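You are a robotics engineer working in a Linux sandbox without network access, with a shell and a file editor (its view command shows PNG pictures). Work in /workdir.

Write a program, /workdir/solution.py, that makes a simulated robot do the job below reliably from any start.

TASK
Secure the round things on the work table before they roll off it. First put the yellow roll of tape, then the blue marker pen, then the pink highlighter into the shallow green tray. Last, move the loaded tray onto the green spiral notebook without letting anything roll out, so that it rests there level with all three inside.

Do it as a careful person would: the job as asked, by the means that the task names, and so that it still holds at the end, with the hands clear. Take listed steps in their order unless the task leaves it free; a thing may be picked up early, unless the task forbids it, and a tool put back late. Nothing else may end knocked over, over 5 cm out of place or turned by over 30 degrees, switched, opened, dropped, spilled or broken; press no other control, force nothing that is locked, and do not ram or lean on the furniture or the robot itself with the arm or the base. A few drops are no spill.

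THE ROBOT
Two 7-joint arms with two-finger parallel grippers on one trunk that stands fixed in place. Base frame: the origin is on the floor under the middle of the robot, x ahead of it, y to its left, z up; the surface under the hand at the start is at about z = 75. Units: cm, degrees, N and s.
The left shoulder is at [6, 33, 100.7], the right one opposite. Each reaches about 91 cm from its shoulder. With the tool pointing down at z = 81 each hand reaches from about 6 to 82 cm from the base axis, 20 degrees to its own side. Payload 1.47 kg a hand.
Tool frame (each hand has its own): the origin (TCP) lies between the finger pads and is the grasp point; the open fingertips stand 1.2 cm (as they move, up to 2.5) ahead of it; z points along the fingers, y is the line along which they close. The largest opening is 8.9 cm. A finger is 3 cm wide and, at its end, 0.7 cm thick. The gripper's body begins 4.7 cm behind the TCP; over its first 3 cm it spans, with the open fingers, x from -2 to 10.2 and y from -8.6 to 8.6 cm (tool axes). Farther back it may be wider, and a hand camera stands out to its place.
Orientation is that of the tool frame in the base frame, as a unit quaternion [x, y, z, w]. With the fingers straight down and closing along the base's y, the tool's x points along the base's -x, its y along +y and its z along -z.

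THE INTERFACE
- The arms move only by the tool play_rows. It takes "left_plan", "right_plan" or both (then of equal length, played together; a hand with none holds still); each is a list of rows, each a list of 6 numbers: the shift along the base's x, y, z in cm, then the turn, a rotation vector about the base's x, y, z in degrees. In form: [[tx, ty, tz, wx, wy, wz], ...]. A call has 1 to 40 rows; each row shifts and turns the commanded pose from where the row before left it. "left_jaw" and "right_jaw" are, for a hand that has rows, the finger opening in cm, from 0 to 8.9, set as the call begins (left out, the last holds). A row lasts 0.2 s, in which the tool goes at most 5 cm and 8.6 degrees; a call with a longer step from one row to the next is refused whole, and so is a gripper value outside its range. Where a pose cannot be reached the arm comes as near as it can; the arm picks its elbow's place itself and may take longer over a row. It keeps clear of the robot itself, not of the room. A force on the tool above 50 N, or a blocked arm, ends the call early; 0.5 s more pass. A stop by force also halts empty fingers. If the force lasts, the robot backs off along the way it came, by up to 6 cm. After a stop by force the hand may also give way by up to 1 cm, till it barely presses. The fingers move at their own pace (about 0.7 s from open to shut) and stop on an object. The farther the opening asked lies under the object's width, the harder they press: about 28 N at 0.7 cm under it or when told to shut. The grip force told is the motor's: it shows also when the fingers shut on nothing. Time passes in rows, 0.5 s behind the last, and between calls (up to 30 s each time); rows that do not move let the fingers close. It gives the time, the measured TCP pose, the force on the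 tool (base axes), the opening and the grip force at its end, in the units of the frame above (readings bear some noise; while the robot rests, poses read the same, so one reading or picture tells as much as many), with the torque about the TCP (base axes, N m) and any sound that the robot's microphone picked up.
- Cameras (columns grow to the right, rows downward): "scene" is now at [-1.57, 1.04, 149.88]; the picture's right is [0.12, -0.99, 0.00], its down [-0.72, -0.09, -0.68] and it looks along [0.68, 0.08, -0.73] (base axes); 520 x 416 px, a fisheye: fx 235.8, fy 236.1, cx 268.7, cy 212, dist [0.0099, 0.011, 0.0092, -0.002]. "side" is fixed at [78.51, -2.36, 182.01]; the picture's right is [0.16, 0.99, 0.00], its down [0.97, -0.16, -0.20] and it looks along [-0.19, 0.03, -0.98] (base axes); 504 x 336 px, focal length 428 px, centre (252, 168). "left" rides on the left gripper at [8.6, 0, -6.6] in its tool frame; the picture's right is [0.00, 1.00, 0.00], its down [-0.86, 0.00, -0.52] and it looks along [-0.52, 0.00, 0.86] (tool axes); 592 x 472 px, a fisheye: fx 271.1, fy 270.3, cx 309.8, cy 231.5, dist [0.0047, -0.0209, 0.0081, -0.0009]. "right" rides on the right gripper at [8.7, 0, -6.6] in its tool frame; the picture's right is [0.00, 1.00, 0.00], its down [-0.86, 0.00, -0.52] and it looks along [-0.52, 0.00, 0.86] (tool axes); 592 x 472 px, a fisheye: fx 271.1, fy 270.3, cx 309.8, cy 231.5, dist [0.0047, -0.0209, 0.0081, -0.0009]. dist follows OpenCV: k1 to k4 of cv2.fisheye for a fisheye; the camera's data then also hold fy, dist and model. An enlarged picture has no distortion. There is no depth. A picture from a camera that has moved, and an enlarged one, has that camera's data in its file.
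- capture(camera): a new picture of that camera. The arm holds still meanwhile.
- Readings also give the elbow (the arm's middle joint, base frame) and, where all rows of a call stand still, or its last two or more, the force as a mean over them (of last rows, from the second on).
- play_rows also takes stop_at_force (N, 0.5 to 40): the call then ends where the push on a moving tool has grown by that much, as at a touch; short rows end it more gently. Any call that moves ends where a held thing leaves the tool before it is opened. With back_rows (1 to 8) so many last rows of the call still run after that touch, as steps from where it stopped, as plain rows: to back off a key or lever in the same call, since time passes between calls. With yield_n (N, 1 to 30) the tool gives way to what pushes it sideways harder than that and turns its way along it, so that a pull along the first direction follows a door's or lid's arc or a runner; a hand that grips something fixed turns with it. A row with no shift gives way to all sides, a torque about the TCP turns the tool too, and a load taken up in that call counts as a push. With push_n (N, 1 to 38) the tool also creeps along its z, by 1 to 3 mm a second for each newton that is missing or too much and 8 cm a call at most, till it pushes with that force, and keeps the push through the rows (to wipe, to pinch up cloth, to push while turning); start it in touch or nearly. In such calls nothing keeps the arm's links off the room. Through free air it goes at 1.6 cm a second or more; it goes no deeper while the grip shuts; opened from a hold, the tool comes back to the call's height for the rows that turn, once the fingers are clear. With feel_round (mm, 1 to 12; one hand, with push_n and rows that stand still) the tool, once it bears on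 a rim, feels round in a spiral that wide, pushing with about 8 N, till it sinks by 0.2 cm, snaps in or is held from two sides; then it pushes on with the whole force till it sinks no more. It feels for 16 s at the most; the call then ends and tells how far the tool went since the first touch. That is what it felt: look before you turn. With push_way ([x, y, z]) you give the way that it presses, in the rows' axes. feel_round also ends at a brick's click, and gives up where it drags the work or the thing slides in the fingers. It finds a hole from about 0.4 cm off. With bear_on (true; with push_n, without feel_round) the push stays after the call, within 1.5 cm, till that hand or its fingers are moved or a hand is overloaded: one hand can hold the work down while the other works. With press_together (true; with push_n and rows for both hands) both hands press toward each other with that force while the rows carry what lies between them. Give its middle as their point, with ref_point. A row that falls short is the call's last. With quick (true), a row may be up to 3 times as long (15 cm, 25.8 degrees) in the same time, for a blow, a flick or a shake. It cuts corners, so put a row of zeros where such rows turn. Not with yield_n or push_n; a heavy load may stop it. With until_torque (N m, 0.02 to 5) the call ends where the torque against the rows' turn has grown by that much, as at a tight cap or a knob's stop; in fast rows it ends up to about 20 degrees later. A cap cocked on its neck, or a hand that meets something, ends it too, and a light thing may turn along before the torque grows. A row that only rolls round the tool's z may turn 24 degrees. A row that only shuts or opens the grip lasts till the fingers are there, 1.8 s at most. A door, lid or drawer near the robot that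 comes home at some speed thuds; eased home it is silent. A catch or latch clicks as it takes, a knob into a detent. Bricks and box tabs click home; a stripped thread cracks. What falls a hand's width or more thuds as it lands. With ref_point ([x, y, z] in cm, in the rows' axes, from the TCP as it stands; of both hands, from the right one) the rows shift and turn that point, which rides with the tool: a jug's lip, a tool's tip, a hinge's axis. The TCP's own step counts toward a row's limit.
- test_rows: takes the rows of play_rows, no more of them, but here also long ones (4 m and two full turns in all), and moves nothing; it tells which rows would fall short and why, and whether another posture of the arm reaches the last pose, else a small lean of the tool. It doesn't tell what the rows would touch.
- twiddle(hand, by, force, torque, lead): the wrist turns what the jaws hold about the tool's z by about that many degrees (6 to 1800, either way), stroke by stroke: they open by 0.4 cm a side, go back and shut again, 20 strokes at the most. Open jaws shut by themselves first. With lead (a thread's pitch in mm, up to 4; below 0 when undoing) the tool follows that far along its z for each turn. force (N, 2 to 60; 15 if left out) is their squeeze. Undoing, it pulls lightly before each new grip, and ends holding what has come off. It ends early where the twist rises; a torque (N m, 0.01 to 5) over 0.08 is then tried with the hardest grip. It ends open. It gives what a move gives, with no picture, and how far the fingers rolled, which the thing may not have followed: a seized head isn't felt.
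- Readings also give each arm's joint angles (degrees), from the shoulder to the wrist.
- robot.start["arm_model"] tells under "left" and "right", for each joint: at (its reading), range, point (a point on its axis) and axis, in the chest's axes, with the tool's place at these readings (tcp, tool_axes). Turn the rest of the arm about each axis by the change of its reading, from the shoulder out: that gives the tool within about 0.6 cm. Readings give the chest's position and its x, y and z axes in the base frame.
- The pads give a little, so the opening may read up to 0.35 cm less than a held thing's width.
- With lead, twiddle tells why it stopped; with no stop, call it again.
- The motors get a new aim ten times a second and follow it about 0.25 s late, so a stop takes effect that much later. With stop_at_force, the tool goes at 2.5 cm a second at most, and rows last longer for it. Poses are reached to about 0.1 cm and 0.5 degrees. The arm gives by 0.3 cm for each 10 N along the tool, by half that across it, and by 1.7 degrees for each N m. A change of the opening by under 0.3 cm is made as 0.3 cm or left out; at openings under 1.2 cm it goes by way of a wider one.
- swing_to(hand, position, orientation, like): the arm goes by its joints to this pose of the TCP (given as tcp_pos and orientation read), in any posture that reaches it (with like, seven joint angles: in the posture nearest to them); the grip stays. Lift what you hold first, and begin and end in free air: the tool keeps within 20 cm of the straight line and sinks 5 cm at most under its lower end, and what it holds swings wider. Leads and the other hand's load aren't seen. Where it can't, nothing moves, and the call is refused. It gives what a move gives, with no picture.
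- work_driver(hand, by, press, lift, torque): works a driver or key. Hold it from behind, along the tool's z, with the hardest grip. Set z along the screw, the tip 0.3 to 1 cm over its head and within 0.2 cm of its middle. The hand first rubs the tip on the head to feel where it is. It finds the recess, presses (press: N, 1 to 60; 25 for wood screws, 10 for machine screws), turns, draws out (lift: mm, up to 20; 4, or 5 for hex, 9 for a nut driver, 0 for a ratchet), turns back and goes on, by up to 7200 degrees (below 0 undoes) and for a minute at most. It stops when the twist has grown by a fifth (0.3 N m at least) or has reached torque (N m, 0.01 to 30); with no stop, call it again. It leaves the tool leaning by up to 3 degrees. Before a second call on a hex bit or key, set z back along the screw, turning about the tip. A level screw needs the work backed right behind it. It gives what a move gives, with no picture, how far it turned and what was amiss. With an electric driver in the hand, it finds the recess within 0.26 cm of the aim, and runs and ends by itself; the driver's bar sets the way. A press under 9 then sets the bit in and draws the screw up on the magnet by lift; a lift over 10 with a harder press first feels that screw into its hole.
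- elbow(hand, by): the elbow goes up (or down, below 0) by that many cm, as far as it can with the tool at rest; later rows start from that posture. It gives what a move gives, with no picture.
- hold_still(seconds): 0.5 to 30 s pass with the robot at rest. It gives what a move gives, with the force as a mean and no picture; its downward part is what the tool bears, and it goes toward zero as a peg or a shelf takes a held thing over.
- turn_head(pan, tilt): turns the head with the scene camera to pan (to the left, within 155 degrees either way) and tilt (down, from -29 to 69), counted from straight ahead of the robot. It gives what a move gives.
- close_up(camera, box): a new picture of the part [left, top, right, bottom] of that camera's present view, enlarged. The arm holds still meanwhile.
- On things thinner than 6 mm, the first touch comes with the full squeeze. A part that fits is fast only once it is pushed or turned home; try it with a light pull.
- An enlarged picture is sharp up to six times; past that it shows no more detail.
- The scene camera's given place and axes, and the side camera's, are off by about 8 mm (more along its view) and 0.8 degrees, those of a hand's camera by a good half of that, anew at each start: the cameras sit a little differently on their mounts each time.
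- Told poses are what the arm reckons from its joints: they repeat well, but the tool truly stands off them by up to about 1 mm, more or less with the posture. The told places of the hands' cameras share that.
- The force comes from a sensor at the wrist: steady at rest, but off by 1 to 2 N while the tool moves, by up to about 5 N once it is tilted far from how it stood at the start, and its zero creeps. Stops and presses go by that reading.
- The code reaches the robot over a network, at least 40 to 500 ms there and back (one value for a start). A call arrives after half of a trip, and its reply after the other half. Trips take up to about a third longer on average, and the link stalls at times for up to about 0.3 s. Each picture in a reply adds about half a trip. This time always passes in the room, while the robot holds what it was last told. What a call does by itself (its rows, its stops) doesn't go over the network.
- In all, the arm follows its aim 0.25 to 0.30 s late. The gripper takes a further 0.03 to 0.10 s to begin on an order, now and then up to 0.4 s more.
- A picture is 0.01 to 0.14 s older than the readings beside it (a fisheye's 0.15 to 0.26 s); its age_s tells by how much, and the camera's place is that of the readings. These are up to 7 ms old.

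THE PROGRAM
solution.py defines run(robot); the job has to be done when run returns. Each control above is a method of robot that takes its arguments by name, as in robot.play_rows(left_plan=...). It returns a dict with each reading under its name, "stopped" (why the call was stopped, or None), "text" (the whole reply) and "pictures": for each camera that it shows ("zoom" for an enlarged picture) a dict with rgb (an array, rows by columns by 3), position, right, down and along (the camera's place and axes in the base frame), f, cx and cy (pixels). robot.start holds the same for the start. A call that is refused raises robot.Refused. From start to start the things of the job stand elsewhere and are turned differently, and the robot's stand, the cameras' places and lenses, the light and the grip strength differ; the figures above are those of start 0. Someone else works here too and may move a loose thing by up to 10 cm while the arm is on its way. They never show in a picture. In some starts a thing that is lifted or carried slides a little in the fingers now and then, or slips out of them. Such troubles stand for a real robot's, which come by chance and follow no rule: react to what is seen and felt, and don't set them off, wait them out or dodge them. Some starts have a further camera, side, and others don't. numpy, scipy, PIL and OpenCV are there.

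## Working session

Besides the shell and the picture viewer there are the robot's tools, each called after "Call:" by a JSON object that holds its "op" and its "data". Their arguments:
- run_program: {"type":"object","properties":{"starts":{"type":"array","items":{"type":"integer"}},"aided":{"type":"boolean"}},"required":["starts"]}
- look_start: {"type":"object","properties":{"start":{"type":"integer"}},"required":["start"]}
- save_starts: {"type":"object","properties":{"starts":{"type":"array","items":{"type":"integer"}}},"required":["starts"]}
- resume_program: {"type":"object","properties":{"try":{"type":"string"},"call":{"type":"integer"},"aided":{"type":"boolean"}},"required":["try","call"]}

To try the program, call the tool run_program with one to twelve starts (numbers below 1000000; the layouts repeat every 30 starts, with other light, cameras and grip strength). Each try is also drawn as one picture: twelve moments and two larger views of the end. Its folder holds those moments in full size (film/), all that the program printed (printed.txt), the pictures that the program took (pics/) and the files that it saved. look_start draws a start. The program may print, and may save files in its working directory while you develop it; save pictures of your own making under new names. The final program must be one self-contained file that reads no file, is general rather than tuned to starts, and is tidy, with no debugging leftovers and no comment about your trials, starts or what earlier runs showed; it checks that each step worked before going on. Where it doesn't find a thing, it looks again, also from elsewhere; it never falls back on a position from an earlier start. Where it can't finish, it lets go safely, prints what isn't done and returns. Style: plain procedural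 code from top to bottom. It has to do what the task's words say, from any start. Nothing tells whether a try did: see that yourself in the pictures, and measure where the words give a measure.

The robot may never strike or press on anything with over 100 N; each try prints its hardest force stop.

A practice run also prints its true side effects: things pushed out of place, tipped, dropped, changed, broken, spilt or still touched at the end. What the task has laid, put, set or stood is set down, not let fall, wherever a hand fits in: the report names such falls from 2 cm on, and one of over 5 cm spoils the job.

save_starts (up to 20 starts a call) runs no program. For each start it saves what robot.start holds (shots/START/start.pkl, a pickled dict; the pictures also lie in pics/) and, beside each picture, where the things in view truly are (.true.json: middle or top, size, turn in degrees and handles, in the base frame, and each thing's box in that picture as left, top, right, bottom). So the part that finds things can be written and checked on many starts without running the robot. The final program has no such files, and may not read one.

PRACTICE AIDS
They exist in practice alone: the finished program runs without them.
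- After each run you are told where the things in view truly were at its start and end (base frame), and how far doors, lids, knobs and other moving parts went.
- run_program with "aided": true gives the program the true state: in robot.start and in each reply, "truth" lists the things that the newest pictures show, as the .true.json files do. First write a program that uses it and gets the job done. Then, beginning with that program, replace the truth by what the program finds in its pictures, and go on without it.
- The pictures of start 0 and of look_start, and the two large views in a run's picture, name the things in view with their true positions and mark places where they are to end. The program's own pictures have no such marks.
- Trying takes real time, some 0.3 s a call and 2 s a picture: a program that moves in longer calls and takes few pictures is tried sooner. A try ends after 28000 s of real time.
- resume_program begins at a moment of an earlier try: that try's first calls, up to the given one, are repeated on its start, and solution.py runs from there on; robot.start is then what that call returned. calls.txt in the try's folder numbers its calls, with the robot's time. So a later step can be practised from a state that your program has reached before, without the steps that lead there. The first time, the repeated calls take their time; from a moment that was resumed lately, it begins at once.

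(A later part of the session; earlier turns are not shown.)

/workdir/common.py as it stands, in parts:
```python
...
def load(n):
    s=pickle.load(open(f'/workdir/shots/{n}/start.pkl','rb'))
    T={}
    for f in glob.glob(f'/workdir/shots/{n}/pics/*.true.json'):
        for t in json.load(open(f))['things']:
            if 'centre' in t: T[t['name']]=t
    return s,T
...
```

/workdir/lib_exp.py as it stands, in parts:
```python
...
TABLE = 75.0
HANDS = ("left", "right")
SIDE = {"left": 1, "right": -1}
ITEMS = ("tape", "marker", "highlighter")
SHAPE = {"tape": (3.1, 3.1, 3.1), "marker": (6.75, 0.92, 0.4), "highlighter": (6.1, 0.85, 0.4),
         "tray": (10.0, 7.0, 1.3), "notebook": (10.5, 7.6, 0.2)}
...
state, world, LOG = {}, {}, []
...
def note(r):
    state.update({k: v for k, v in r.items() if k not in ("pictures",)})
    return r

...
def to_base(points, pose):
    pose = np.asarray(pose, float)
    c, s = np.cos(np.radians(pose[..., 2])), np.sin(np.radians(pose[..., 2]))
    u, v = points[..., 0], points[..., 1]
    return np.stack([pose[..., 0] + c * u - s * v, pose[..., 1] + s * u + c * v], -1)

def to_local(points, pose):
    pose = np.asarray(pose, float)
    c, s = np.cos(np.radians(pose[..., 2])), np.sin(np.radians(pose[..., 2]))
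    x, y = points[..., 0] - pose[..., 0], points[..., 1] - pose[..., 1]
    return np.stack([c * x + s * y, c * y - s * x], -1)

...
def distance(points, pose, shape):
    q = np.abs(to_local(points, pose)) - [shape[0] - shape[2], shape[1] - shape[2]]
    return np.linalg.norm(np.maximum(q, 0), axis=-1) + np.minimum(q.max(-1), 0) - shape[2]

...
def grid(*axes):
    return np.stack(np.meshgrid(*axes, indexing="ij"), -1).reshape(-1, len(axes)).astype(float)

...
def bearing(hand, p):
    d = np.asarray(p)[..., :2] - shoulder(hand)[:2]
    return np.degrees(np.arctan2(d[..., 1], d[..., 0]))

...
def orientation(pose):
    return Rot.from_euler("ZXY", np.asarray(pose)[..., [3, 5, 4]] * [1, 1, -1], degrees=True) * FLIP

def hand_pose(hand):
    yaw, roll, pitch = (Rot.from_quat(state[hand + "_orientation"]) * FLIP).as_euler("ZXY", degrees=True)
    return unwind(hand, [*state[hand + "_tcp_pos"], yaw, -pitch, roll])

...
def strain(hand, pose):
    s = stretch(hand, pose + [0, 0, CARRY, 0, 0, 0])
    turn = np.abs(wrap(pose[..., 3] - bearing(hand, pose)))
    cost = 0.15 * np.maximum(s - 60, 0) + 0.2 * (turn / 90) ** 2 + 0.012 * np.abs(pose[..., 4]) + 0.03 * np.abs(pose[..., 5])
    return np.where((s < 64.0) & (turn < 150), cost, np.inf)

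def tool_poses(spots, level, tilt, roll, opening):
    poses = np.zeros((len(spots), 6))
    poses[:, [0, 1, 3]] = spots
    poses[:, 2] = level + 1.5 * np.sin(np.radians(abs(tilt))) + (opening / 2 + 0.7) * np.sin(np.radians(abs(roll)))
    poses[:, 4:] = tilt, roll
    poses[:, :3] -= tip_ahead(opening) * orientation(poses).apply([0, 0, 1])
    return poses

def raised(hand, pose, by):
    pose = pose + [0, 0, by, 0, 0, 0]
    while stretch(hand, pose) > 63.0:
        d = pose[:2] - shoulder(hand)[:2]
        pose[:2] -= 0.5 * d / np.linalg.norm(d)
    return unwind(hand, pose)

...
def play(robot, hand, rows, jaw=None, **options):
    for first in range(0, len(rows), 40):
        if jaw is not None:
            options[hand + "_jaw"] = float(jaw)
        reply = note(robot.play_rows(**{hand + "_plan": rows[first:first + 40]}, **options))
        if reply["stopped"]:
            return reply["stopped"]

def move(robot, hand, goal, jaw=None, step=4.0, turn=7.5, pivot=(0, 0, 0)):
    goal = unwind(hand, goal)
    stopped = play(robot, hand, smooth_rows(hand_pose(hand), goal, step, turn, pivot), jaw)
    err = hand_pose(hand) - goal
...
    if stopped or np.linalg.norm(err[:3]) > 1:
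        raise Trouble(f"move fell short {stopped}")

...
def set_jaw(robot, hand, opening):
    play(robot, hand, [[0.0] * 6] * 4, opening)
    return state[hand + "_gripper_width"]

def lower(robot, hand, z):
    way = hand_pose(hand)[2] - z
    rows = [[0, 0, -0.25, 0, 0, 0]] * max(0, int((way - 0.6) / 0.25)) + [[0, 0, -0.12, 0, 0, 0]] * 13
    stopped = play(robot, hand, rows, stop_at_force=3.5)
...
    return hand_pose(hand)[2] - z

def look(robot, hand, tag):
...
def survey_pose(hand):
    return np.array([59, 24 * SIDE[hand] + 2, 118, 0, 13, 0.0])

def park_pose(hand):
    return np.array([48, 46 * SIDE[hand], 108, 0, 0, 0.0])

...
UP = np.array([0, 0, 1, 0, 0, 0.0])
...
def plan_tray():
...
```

```bash
cd /workdir && cat common.py sheet.py && echo ------- && diff aided.py lib_exp.py; cat exp_tail.py; ls runs runs/004_start0; cat shots/0/pics/000_left.true.json | head -80
```

```text
import pickle, json, glob, numpy as np, cv2
def load(n):
    s=pickle.load(open(f'/workdir/shots/{n}/start.pkl','rb'))
    T={}
    for f in glob.glob(f'/workdir/shots/{n}/pics/*.true.json'):
        for t in json.load(open(f))['things']:
            if 'centre' in t: T[t['name']]=t
    return s,T
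def project(p,P):
    P=np.asarray(P,float)-np.asarray(p['position'])
    x=P@np.asarray(p['right']);y=P@np.asarray(p['down']);z=P@np.asarray(p['along'])
    if p.get('model')=='fisheye':
        r=np.hypot(x,y)+1e-9;th=np.arctan2(r,z);k=p['dist'];t2=th*th
        d=th*(1+t2*(k[0]+t2*(k[1]+t2*(k[2]+t2*k[3]))))
        return np.stack([p['cx']+p['f']*d*x/r,p['cy']+p['fy']*d*y/r],-1)
    return np.stack([p['cx']+p['f']*x/z,p['cy']+p['f']*y/z],-1)
def top(p,z=75,x0=28,x1=110,y0=-62,y1=70,res=4):
    X,Y=np.meshgrid(np.arange(x1,x0,-1/res),np.arange(y1,y0,-1/res),indexing='ij')
    uv=project(p,np.stack([X,Y,np.full_like(X,z)],-1)).astype(np.float32)
    return cv2.remap(p['rgb'],uv[...,0],uv[...,1],cv2.INTER_LINEAR)
import sys,pickle,cv2,numpy as np
L=pickle.load(open(sys.argv[1]+'/log.pkl','rb'))
sel=[l for l in L if len(sys.argv)<3 or any(k in l['tag'] for k in sys.argv[2:])]
ims=[]
for l in sel:
    im=cv2.resize(l['pic']['rgb'][:,:,::-1].copy(),(444,354),interpolation=cv2.INTER_AREA);cv2.putText(im,l['tag'],(5,20),0,0.7,(0,0,255),2);ims.append(im)
while len(ims)%4: ims.append(ims[0]*0)
cv2.imwrite('/workdir/v/a.jpg',np.vstack([np.hstack(ims[i:i+4]) for i in range(0,len(ims),4)]),[1,90])
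-------
142c142
<     print(f"   {state['time_s']} {hand} {goal} str {stretch(hand,goal):.1f} err {np.abs(err[:3]).max():.2f} {np.abs(err[3:]).max():.1f} q {state[hand+'_joint angles']} w {state[hand+'_gripper_width']} {stopped}")
---
>     if 0: print(f"   {state['time_s']} {hand} {goal} str {stretch(hand,goal):.1f} err {np.abs(err[:3]).max():.2f} {np.abs(err[3:]).max():.1f} q {state[hand+'_joint angles']} w {state[hand+'_gripper_width']} {stopped}")
164c164
<     print(f"   lower: {hand_pose(hand)[2] - z:.2f} F {state[hand+'_force']} {stopped and stopped[:90]}")
---
>     if 0: print(f"   lower: {hand_pose(hand)[2] - z:.2f} F {state[hand+'_force']} {stopped and stopped[:90]}")
173c173
<             if n in world and np.linalg.norm(p[:2] - world[n][:2]) > 0.35: print("   seen elsewhere:", n, world[n], p, t["centre"][2], t["tilt"])
---
>             if 0 and np.linalg.norm(p[:2] - world[n][:2]) > 0.35: print("   seen elsewhere:", n, world[n], p, t["centre"][2], t["tilt"])
315,332d314
< def run(robot):
<     note(robot.start)
<     try:
<         for hand in HANDS:
<             p = survey_pose(hand)
<             b = float(bearing(hand, p))
<             note(robot.swing_to(hand=hand, position=p[:3].tolist(), orientation=orientation(p).as_quat().tolist(), like=[-b * SIDE[hand], 20, 0, 110, 0, 100, -b * SIDE[hand]]))
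<             print(hand, state[hand + "_joint angles"], hand_pose(hand))
<         for hand in HANDS: look(robot, hand, "survey")
<         state["mirror"] = min(itertools.product((-1, 1), (-1, 1)), key=lambda m: np.linalg.norm(to_base(np.array([5.3 * m[0], -2.5 * m[1]]), world["tray"]) - shoulder("left")[:2]))
<         for name in ITEMS: put_item(robot, name)
<         move_tray(robot)
<         for hand in HANDS[::-1]: move(robot, hand, survey_pose(hand), jaw=8.9)
<         for hand in HANDS: look(robot, hand, "survey end")
<     except Trouble as e:
<         print("TROUBLE", e)
<     finally:
<         pickle.dump(LOG, open("log.pkl", "wb"))
def cloth(robot, tag):
    r = note(robot.hold_still(seconds=0.5))
    T = {t['name']: t for t in r['truth'] if 'centre' in t}
    c = T.get('screen cloth'); t = T['small tray']
    if c is None: print(tag, 'no cloth'); return
    k = np.array([v for k, v in c.items() if 'corner' in k][-1])
    print(tag, 'tray', t['centre'], t['tilt'], 'cloth', c['centre'], 'z', k[:, 2], 'local', to_local(k[1], [*t['centre'][:2], t['yaw']]), state['right_gripper_width'])
    return np.array(c['centre'][:2])

def start(robot):
    note(robot.start)
    for hand in HANDS:
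        p = survey_pose(hand) if hand == 'right' else park_pose(hand)
        b = float(bearing(hand, p))
        note(robot.swing_to(hand=hand, position=p[:3].tolist(), orientation=orientation(p).as_quat().tolist(), like=[-b * SIDE[hand], 20, 0, 110, 0, 100, -b * SIDE[hand]]))
    look(robot, hand, 'survey')
    p = world['tray']; move(robot, hand, raised(hand, np.array([p[0] - 2, p[1] - 5, 80, 15, 0, 0]), 13)); look(robot, hand, 'above')

def grab(robot, lift):
    hand = 'right'
    for k in range(4):
        for n in ITEMS: world[n] = np.zeros(3)
        world['notebook'] = np.array([60, -30, 0.])
        pick = plan_tray()[0][2]
        move(robot, hand, pick + 3 * UP, jaw=1.8)
        move(robot, hand, pick, step=1)
        set_jaw(robot, hand, 0)
        try:
            move(robot, hand, pick + lift * UP, step=0.8)
            return pick
        except Trouble as e:
            print('slip', state['time_s'], hand_pose(hand)[2] - pick[2], e)
            move(robot, hand, pick + 10 * UP, jaw=1.8); look(robot, hand, 'again')
runs:
003_start0
004_start0
004_start5
005_start0
005_start19
005_start24
005_start5
005_start8
005_start9
006_start0
006_start24
006_start5
006_start8
007_start0
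007_start5
007_start8
008_start0
008_start8

runs/004_start0:
calls.txt
film
film.png
log.pkl
pics
printed.txt
solution.py
{"time_s": 0.0, "things": [{"name": "insulating tape", "centre": [58.9, 20.7, 75.9], "size": [6.2, 6.2, 1.9], "yaw": -136.0, "tilt": 0, "foot_top_z": [75.0, 76.9], "box": [332, 217, 372, 256]}, {"name": "small tray", "top": [66.0, -8.2, 75.5], "size": [18.0, 12.0], "yaw": -155.0}, {"name": "marker pen", "centre": [64.7, 36.1, 75.9], "size": [13.5, 2.0, 1.8], "yaw": -4.0, "tilt": 0, "foot_top_z": [75.0, 76.8], "box": [417, 229, 447, 293]}, {"name": "highlighter", "centre": [58.9, -28.0, 75.8], "size": [12.2, 1.7, 1.7], "yaw": 27.0, "tilt": 0, "foot_top_z": [75.0, 76.7], "box": [83, 206, 122, 259]}, {"name": "small tray", "centre": [66.0, -8.2, 76.3], "size": [20.0, 14.0, 2.5], "yaw": -155.0, "tilt": 0, "foot_top_z": [75.0, 77.6], "box": [135, 211, 247, 314]}, {"name": "notebook", "centre": [76.3, -36.3, 75.6], "size": [15.5, 21.0, 1.3], "yaw": 15.0, "tilt": 0, "foot_top_z": [75.0, 76.3], "box": [71, 259, 153, 327]}, {"name": "blue phone", "centre": [75.0, 15.0, 75.4], "size": [7.6, 0.9, 16.2], "yaw": 4.0, "tilt": 90, "foot_top_z": [75.0, 75.9], "box": [272, 287, 358, 319]}]}
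```

```bash
cd /workdir && sed -n '/^def cloth/,$p' solution.py; cat runs/008_start8/printed.txt; cat runs/008_start8/calls.txt | tail -30; nproc; free -g
```

```text
def cloth(robot, tag):
    r = note(robot.hold_still(seconds=0.5))
    T = {t['name']: t for t in r['truth'] if 'centre' in t}
    c = T.get('screen cloth'); t = T['small tray']
    if c is None: print(tag, 'no cloth'); return
    k = np.array([v for k, v in c.items() if 'corner' in k][-1])
    print(tag, 'tray', t['centre'], t['tilt'], 'cloth', c['centre'], 'z', k[:, 2], 'local', to_local(k[1], [*t['centre'][:2], t['yaw']]), state['right_gripper_width'])
    return np.array(c['centre'][:2])

def start(robot):
    note(robot.start)
    for hand in HANDS:
        p = survey_pose(hand) if hand == 'right' else park_pose(hand)
        b = float(bearing(hand, p))
        note(robot.swing_to(hand=hand, position=p[:3].tolist(), orientation=orientation(p).as_quat().tolist(), like=[-b * SIDE[hand], 20, 0, 110, 0, 100, -b * SIDE[hand]]))
    look(robot, hand, 'survey')
    p = world['tray']; move(robot, hand, raised(hand, np.array([p[0] - 2, p[1] - 5, 80, 15, 0, 0]), 13)); look(robot, hand, 'above')

def grab(robot, lift):
    hand = 'right'
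    for k in range(4):
        for n in ITEMS: world[n] = np.zeros(3)
        world['notebook'] = np.array([60, -30, 0.])
        pick = plan_tray()[0][2]
        move(robot, hand, pick + 3 * UP, jaw=1.8)
        move(robot, hand, pick, step=1)
        set_jaw(robot, hand, 0)
        try:
            move(robot, hand, pick + lift * UP, step=0.8)
            return pick
        except Trouble as e:
            print('slip', state['time_s'], hand_pose(hand)[2] - pick[2], e)
            move(robot, hand, pick + 10 * UP, jaw=1.8); look(robot, hand, 'again')
def run(robot):
    start(robot); hand = 'right'
    c = cloth(robot, 'start')
    pick = grab(robot, 0.3)
    spot = c + [3.5, 5.5]
    pin = tool_poses(np.array([[*spot, bearing('left', spot)]]), TABLE + 0.1, 40, 0, 0)[0]
    print('pin', pin, stretch('left', pin))
    move(robot, 'left', pin + [-6, 6, 10, 0, 0, 0], jaw=0)
    move(robot, 'left', pin + 4 * UP)
    robot.capture(camera='left')
    print('touch', lower(robot, 'left', pin[2]), state['left_force'])
    move(robot, 'left', hand_pose('left') - 0.3 * UP, step=0.2); cloth(robot, 'pinned'); print(state['left_force'])
    robot.close_up(camera='scene', box=[200, 130, 400, 280])
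    d = world['tray'][:2] - c; d /= np.linalg.norm(d)
    try:
        for k in range(1, 7):
            p = pick + np.r_[d * 2 * k, 0.3, 0, 0, 0] if abs(world['tray'][1] + 8.2) < 0.5 else pick + np.r_[d * 2 * k, 0.3 + min(k, 3), 0, 0, 0]
            move(robot, hand, p, step=1); cloth(robot, f'slid {2*k}'); print('     ', state['left_force'], state['right_force'])
        p[2] = pick[2] + 3.5
        move(robot, hand, p, step=0.8); cloth(robot, 'up')
        move(robot, 'left', pin + 4 * UP); cloth(robot, 'let go')
        move(robot, hand, p - 3.5 * UP, step=0.8)
    except Trouble as e:
        print('slip', state['time_s'], hand_pose(hand)[2] - pick[2], e)
    set_jaw(robot, hand, 1.8); move(robot, hand, hand_pose(hand) + 10 * UP); look(robot, hand, 'again')
start tray [66.9, -2.3, 76.3] 0 cloth [76.7, -3.8, 75.1] z [75.1 75.  75.1 75.1] local [2.74 3.38] 8.88
pin [ 78.77   2.3   77.92 -22.87  40.     0.  ] 57.94108264177896
touch 0.2319910331222843 [-0.1, -0.6, 1.4]
pinned tray [67.0, -2.2, 76.6] 0 cloth [76.7, -3.8, 75.1] z [75.1 75.3 75.1 75.1] local [2.64 3.4 ] 0.41
[-0.6, -0.5, 4.3]
slid 2 tray [65.0, -1.9, 77.6] 0 cloth [76.7, -3.8, 75.1] z [75.1 76.3 75.1 75.1] local [4.62 2.32] 0.41
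      [-0.6, -0.6, 4.2] [0.2, -0.3, -0.9]
slid 4 tray [63.0, -1.6, 78.6] 1 cloth [76.8, -3.8, 75.2] z [75.1 77.4 75.1 75.1] local [6.86 1.05] 0.41
      [-0.6, -0.6, 4.2] [-0.1, -0.1, -1.0]
slid 6 tray [61.0, -1.3, 79.5] 1 cloth [76.8, -3.8, 75.3] z [75.1 78.2 75.1 75.1] local [ 8.8  -0.13] 0.41
      [-0.4, -0.5, 4.1] [-0.1, 0.0, -1.5]
slid 8 tray [59.2, -1.0, 79.6] 1 cloth [76.1, -3.4, 75.6] z [76.7 78.3 75.1 75.1] local [ 8.9 -0. ] 0.41
      [-3.3, -0.7, 5.1] [3.7, 0.6, -2.5]
slid 10 tray [56.9, -0.6, 79.6] 0 cloth [75.9, -3.1, 75.1] z [75.1 75.1 75.1 75.1] local [12.32  0.62] 0.41
      [-0.4, -0.2, 4.2] [0.1, -0.1, -1.2]
slid 12 tray [55.1, -0.4, 78.9] 1 cloth [75.9, -3.1, 75.1] z [75.1 75.1 75.1 75.1] local [13.98  0.15] 0.41
      [-0.4, -0.1, 4.2] [0.0, -0.2, -1.0]
up tray [55.1, -0.3, 79.1] 1 cloth [75.9, -3.1, 75.1] z [75.1 75.1 75.1 75.1] local [13.96  0.06] 0.41
let go tray [55.1, -0.3, 79.1] 1 cloth [75.9, -3.1, 75.1] z [75.1 75.2 75.1 75.1] local [13.96  0.06] 0.41
8 15.1 s play_rows
9 16.7 s play_rows
10 18.0 s play_rows
11 21.6 s play_rows
12 23.2 s play_rows
13 23.3 s capture
14 28.4 s play_rows
15 29.9 s play_rows
16 30.9 s hold_still
17 31.0 s close_up
18 32.7 s play_rows
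19 33.8 s hold_still
20 35.5 s play_rows
21 36.5 s hold_still
22 38.2 s play_rows
23 39.3 s hold_still
24 40.9 s play_rows
25 42.0 s hold_still
26 43.8 s play_rows
27 44.9 s hold_still
28 46.3 s play_rows
29 47.4 s hold_still
30 48.6 s play_rows
31 49.7 s hold_still
32 50.9 s play_rows
33 52.0 s hold_still
34 54.1 s play_rows
35 56.1 s play_rows
36 57.8 s play_rows
37 57.8 s capture
2
               total        used        free      shared  buff/cache   available
Mem:               3           0           3           0           0           3
Swap:              0           0           0
```

View /workdir/runs/008_start8/film.png

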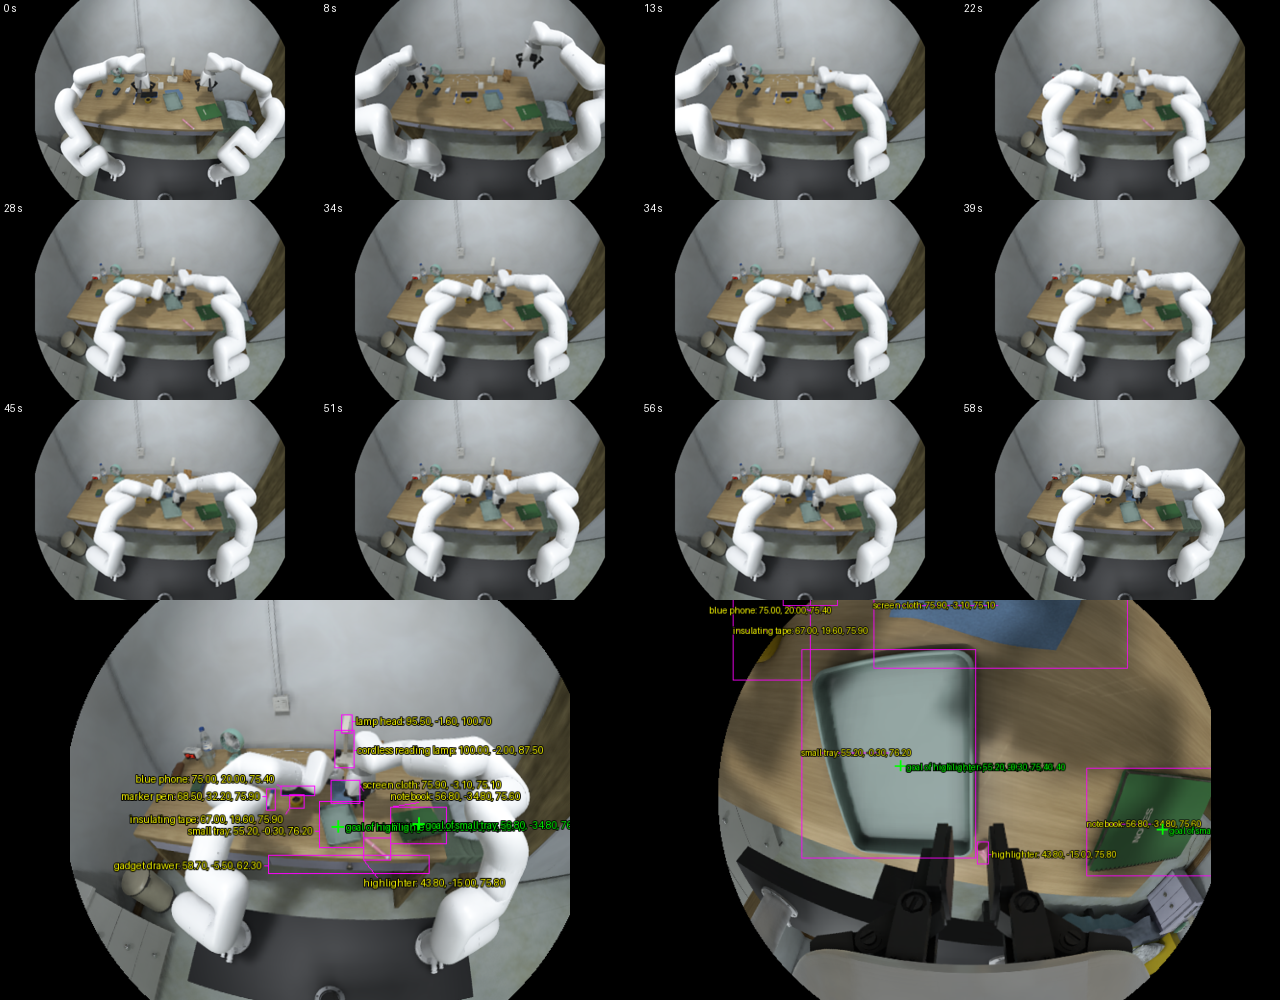

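```bash
cd /workdir && cat > an3.py <<'E'
from common import *
exec(open('lib_exp.py').read())
for n in range(30):
    s,T=load(n)
    c=T.get('screen cloth'); t=T['small tray']; nb=T['notebook']
    if c is None: print(n,'none'); continue
    if n==0: print(c)
    ks=[v for k,v in c.items() if 'corner' in k]
    k=np.array(ks[-1])
    tp=[*t['centre'][:2],t['yaw']]
    d=distance(k[:,:2],tp,SHAPE['tray'])
    e=np.concatenate([np.linspace(k[i,:2],k[(i+1)%4,:2],20) for i in range(4)])
    de=distance(e,tp,SHAPE['tray']).min()
    dn=distance(e,[*nb['centre'][:2],nb['yaw']+90],SHAPE['notebook']).min()
    print(n,'tray',np.array(tp),'cloth',c['centre'][:2],'corner depth',-d,'edge %.1f nb %.1f'%(-de,-dn),'local',to_local(k[d.argmin(),:2],tp))
E
python3 an3.py
```

```text
0 none
1 none
2 tray [  64.7    4.  -166. ] cloth [76.7, 1.2] corner depth [ -8.6    5.32  -5.71 -10.32] edge 5.7 nb -10.5 local [-4.44 -1.68]
3 tray [ 52.5   0.  156. ] cloth [71.7, -8.8] corner depth [-13.17  -1.12 -10.74 -20.98] edge -1.1 nb -10.2 local [-11.12  -1.34]
4 none
5 none
6 tray [ 64.2   2.3 170. ] cloth [81.7, -8.8] corner depth [-12.95   0.16 -12.13 -19.24] edge 0.2 nb -17.4 local [-9.84  3.95]
7 none
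8 tray [66.9 -2.3 16. ] cloth [76.7, -3.8] corner depth [-6.91  3.62 -3.98 -7.82] edge 6.6 nb -14.5 local [2.74 3.38]
9 tray [ 70.2  -7.4 167. ] cloth [81.7, -3.8] corner depth [-10.59  -2.54   2.74  -9.91] edge 5.1 nb -16.3 local [-7.26  3.45]
10 tray [ 42.3   7.4 177. ] cloth [66.7, -13.8] corner depth [-20.92 -10.85 -24.71 -30.33] edge -10.9 nb -14.0 local [-16.7   14.85]
11 tray [ 56.5  -5.6 -90. ] cloth [71.7, -8.8] corner depth [-13.7   0.3  -4.  -16.9] edge 0.3 nb -3.2 local [-2.3  6.7]
12 none
13 none
14 none
15 tray [ 65.4  -2.6 -74. ] cloth [81.7, -3.8] corner depth [-16.24  -1.68  -3.11 -15.85] edge -1.2 nb -11.9 local [-1.98  8.68]
16 tray [  63.7   -1.5 -117. ] cloth [71.7, 1.2] corner depth [-6.98  2.65  1.83 -8.74] edge 6.9 nb -9.7 local [-7.35 -3.86]
17 tray [58.2 -5.7 97. ] cloth [71.7, -3.8] corner depth [-13.25   0.83  -0.42 -14.69] edge 0.8 nb -20.3 local [ 6.8  -6.17]
18 tray [  57.   -1. -158.] cloth [71.7, -3.8] corner depth [-11.24   2.83  -7.13 -12.99] edge 3.4 nb -6.4 local [-7.17 -0.12]
19 tray [64.6 -7.5  0. ] cloth [76.7, -3.8] corner depth [-10.34  -2.2    2.1  -10.8 ] edge 4.7 nb -17.3 local [ 6.9 -4.9]
20 tray [  56.8    2.9 -166. ] cloth [76.7, -3.8] corner depth [-15.32  -0.77 -11.54 -19.1 ] edge -0.7 nb -16.2 local [-10.77   3.92]
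21 tray [ 64.  -12.3 -86. ] cloth [76.7, -8.8] corner depth [-12.39   1.24  -0.13 -14.26] edge 1.7 nb -15.8 local [-8.76  5.22]
22 tray [66.8 -3.7 80. ] cloth [76.7, -3.8] corner depth [ -7.17   4.27   0.86 -12.15] edge 5.6 nb -14.9 local [ 5.73 -0.82]
23 tray [60.9 -4.4 -7. ] cloth [71.7, -8.8] corner depth [ -5.69   5.48  -5.22 -10.5 ] edge 6.9 nb -8.3 local [2.53 1.52]
24 tray [66.2 -9.1 -9. ] cloth [76.7, -8.8] corner depth [-7.18  0.91 -0.37 -9.65] edge 6.5 nb -5.1 local [1.36 6.09]
25 tray [ 60.1  11.1 -69. ] cloth [76.7, 1.2] corner depth [-13.49   0.79 -11.36 -17.59] edge 1.0 nb -6.5 local [6.99 6.21]
26 tray [ 53.1   4.  -26. ] cloth [76.7, 1.2] corner depth [-18.24  -3.68 -11.54 -22.38] edge -3.7 nb -4.7 local [12.39  9.05]
27 tray [ 54.4  13.1 -88. ] cloth [76.7, -3.8] corner depth [-20.52  -7.02 -19.01 -26.88] edge -7.0 nb -8.7 local [11.87 13.39]
28 tray [  66.8   -1.8 -175. ] cloth [76.7, -8.8] corner depth [ -5.56   5.46  -8.95 -10.32] edge 5.9 nb -4.0 local [-1.57  1.54]
29 none
```

```bash
cd /workdir && cat > exp_tail.py <<'E'
SHAPE['cloth'] = (7.25, 7.25, 0.1)
BALLS = np.array([(0, 0, 1, 1.7), (0, 0, -2, 3), (0, 3, -6.5, 3.2), (0, -3, -6.5, 3.2), (7, 0, -7.5, 3.5), (0, 0, -12, 5), (0, 0, -18, 5), (0, 0, -24, 6.)])
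def balls(poses):
    poses = np.atleast_2d(poses)
    return poses[:, None, :3] + np.einsum('nij,kj->nki', orientation(poses).as_matrix(), BALLS[:, :3])
def truth(robot):
    r = note(robot.hold_still(seconds=0.5))
    T = {t['name']: t for t in r['truth'] if 'centre' in t}
    c = T.get('screen cloth'); t = T.get('small tray')
    k = np.array([v for k, v in c.items() if 'corner' in k][-1]) if c else None
    return c, k, t
def plan_pin(pick, corner, lift):
    spots = to_base(grid(np.arange(-5.5, 5.6, 1), np.arange(-5.5, 5.6, 1)), world['cloth'])
    spots = spots[distance(spots, world['tray'], SHAPE['tray']) > 2.5]
    best = (np.inf,)
    for tilt in (10, 20, 30, 40):
        for turn in (-40, -20, 0, 20):
            poses = tool_poses(np.c_[spots, bearing('left', spots) + turn], TABLE, tilt, 0, 0)
            way = corner - spots; length = np.linalg.norm(way, axis=1); way = way / length[:, None]
            b = balls(poses); room = np.full(len(spots), 9.)
            for s in (0, 5, 10):
                shift = np.c_[way * s, np.full(len(way), lift if s else 0)]
                o = balls(pick) + shift[:, None]
                room = np.minimum(room, (np.linalg.norm(b[:, :, None] - o[:, None], axis=-1) - BALLS[:, 3, None] - BALLS[:, 3]).min((1, 2)) - 2)
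                q = b - shift[:, None]
                d = np.hypot(np.maximum(distance(q[..., :2], world['tray'], SHAPE['tray']), 0), np.maximum(q[..., 2] - TABLE - 2.5, 0)) - BALLS[:, 3]
                room = np.minimum(room, d.min(1))
            diag = corner - world['cloth'][:2]; diag /= np.linalg.norm(diag)
            cost = strain('left', poses) + 0.1 * length + 2 * np.maximum(1.5 - room, 0) + 3 * (1 - way @ diag)
            i = cost.argmin()
            if cost[i] < best[0]: best = (cost[i], poses[i], way[i], room[i], length[i])
    return best
def run(robot):
    note(robot.start); LIFT = 4.0
    for hand in HANDS:
        p = survey_pose(hand) if hand == 'right' else park_pose(hand)
        b = float(bearing(hand, p))
        note(robot.swing_to(hand=hand, position=p[:3].tolist(), orientation=orientation(p).as_quat().tolist(), like=[-b * SIDE[hand], 20, 0, 110, 0, 100, -b * SIDE[hand]]))
    look(robot, hand, 'survey')
    p = world['tray']; move(robot, hand, raised(hand, np.array([p[0] - 2, p[1] - 5, 80, 15, 0, 0]), 13)); look(robot, hand, 'above')
    c, k, t = truth(robot); k0 = k.copy(); c0 = np.array(c['centre'])
    d = k[0] - k[1]; world['cloth'] = np.array([*k[:, :2].mean(0), np.degrees(np.arctan2(d[1], d[0]))])
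    depth = -distance(k[:, :2], world['tray'], SHAPE['tray']); j = depth.argmax(); corner = k[j, :2]
    for n in ITEMS: world[n] = np.zeros(3)
    plans = []
    for cost, _, pick, place in plan_tray()[:25]:
        pin = plan_pin(pick, corner, LIFT); plans.append((cost + pin[0], pick, pin))
    _, pick, (_, pin, way, room, length) = min(plans, key=lambda p: p[0])
    print('depth', depth, 'pick', pick, 'pin', pin, f'room {room:.1f} len {length:.1f}')
    move(robot, hand, pick + 4 * UP, jaw=1.8); move(robot, hand, pick, step=1); set_jaw(robot, hand, 0)
    try:
        move(robot, 'left', pin + [-6, 8, 10, 0, 0, 0], jaw=0); move(robot, 'left', pin + 2 * UP)
        lower(robot, 'left', pin[2]); play(robot, 'left', [[0, 0, -0.1, 0, 0, 0]] * 5); truth(robot); print('pinned', state['left_force'])
        log = []
        for s in range(1, 11):
            move(robot, hand, pick + np.r_[way * 1.2 * s, min(s * 1.4, LIFT), 0, 0, 0], step=0.8)
            c, k, t = truth(robot); F = np.array(state['right_force'])
            log.append(f"{1.2*s:.0f}:F{np.hypot(*F[:2]):.1f},{F[2]:.1f} z{np.max(k[:,2])-75:.1f} t{t['tilt']}")
            if k[:, 2].max() < 75.4 and s > 2: break
        print(' | '.join(log)); print('cloth moved', np.array(c['centre']) - c0, np.linalg.norm(k - k0, axis=1), state['left_force'])
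        move(robot, 'left', pin + 4 * UP); move(robot, 'left', park_pose('left'))
        move(robot, hand, hand_pose(hand) * (1 - UP) + (pick[2] + 1) * UP, step=0.8); lower(robot, hand, pick[2])
    except Trouble as e:
        print('slip', state['time_s'], e, log)
    set_jaw(robot, hand, 1.8); move(robot, hand, hand_pose(hand) + 10 * UP)
E
cat lib_exp.py exp_tail.py > solution.py
```

```text
(no output)
```

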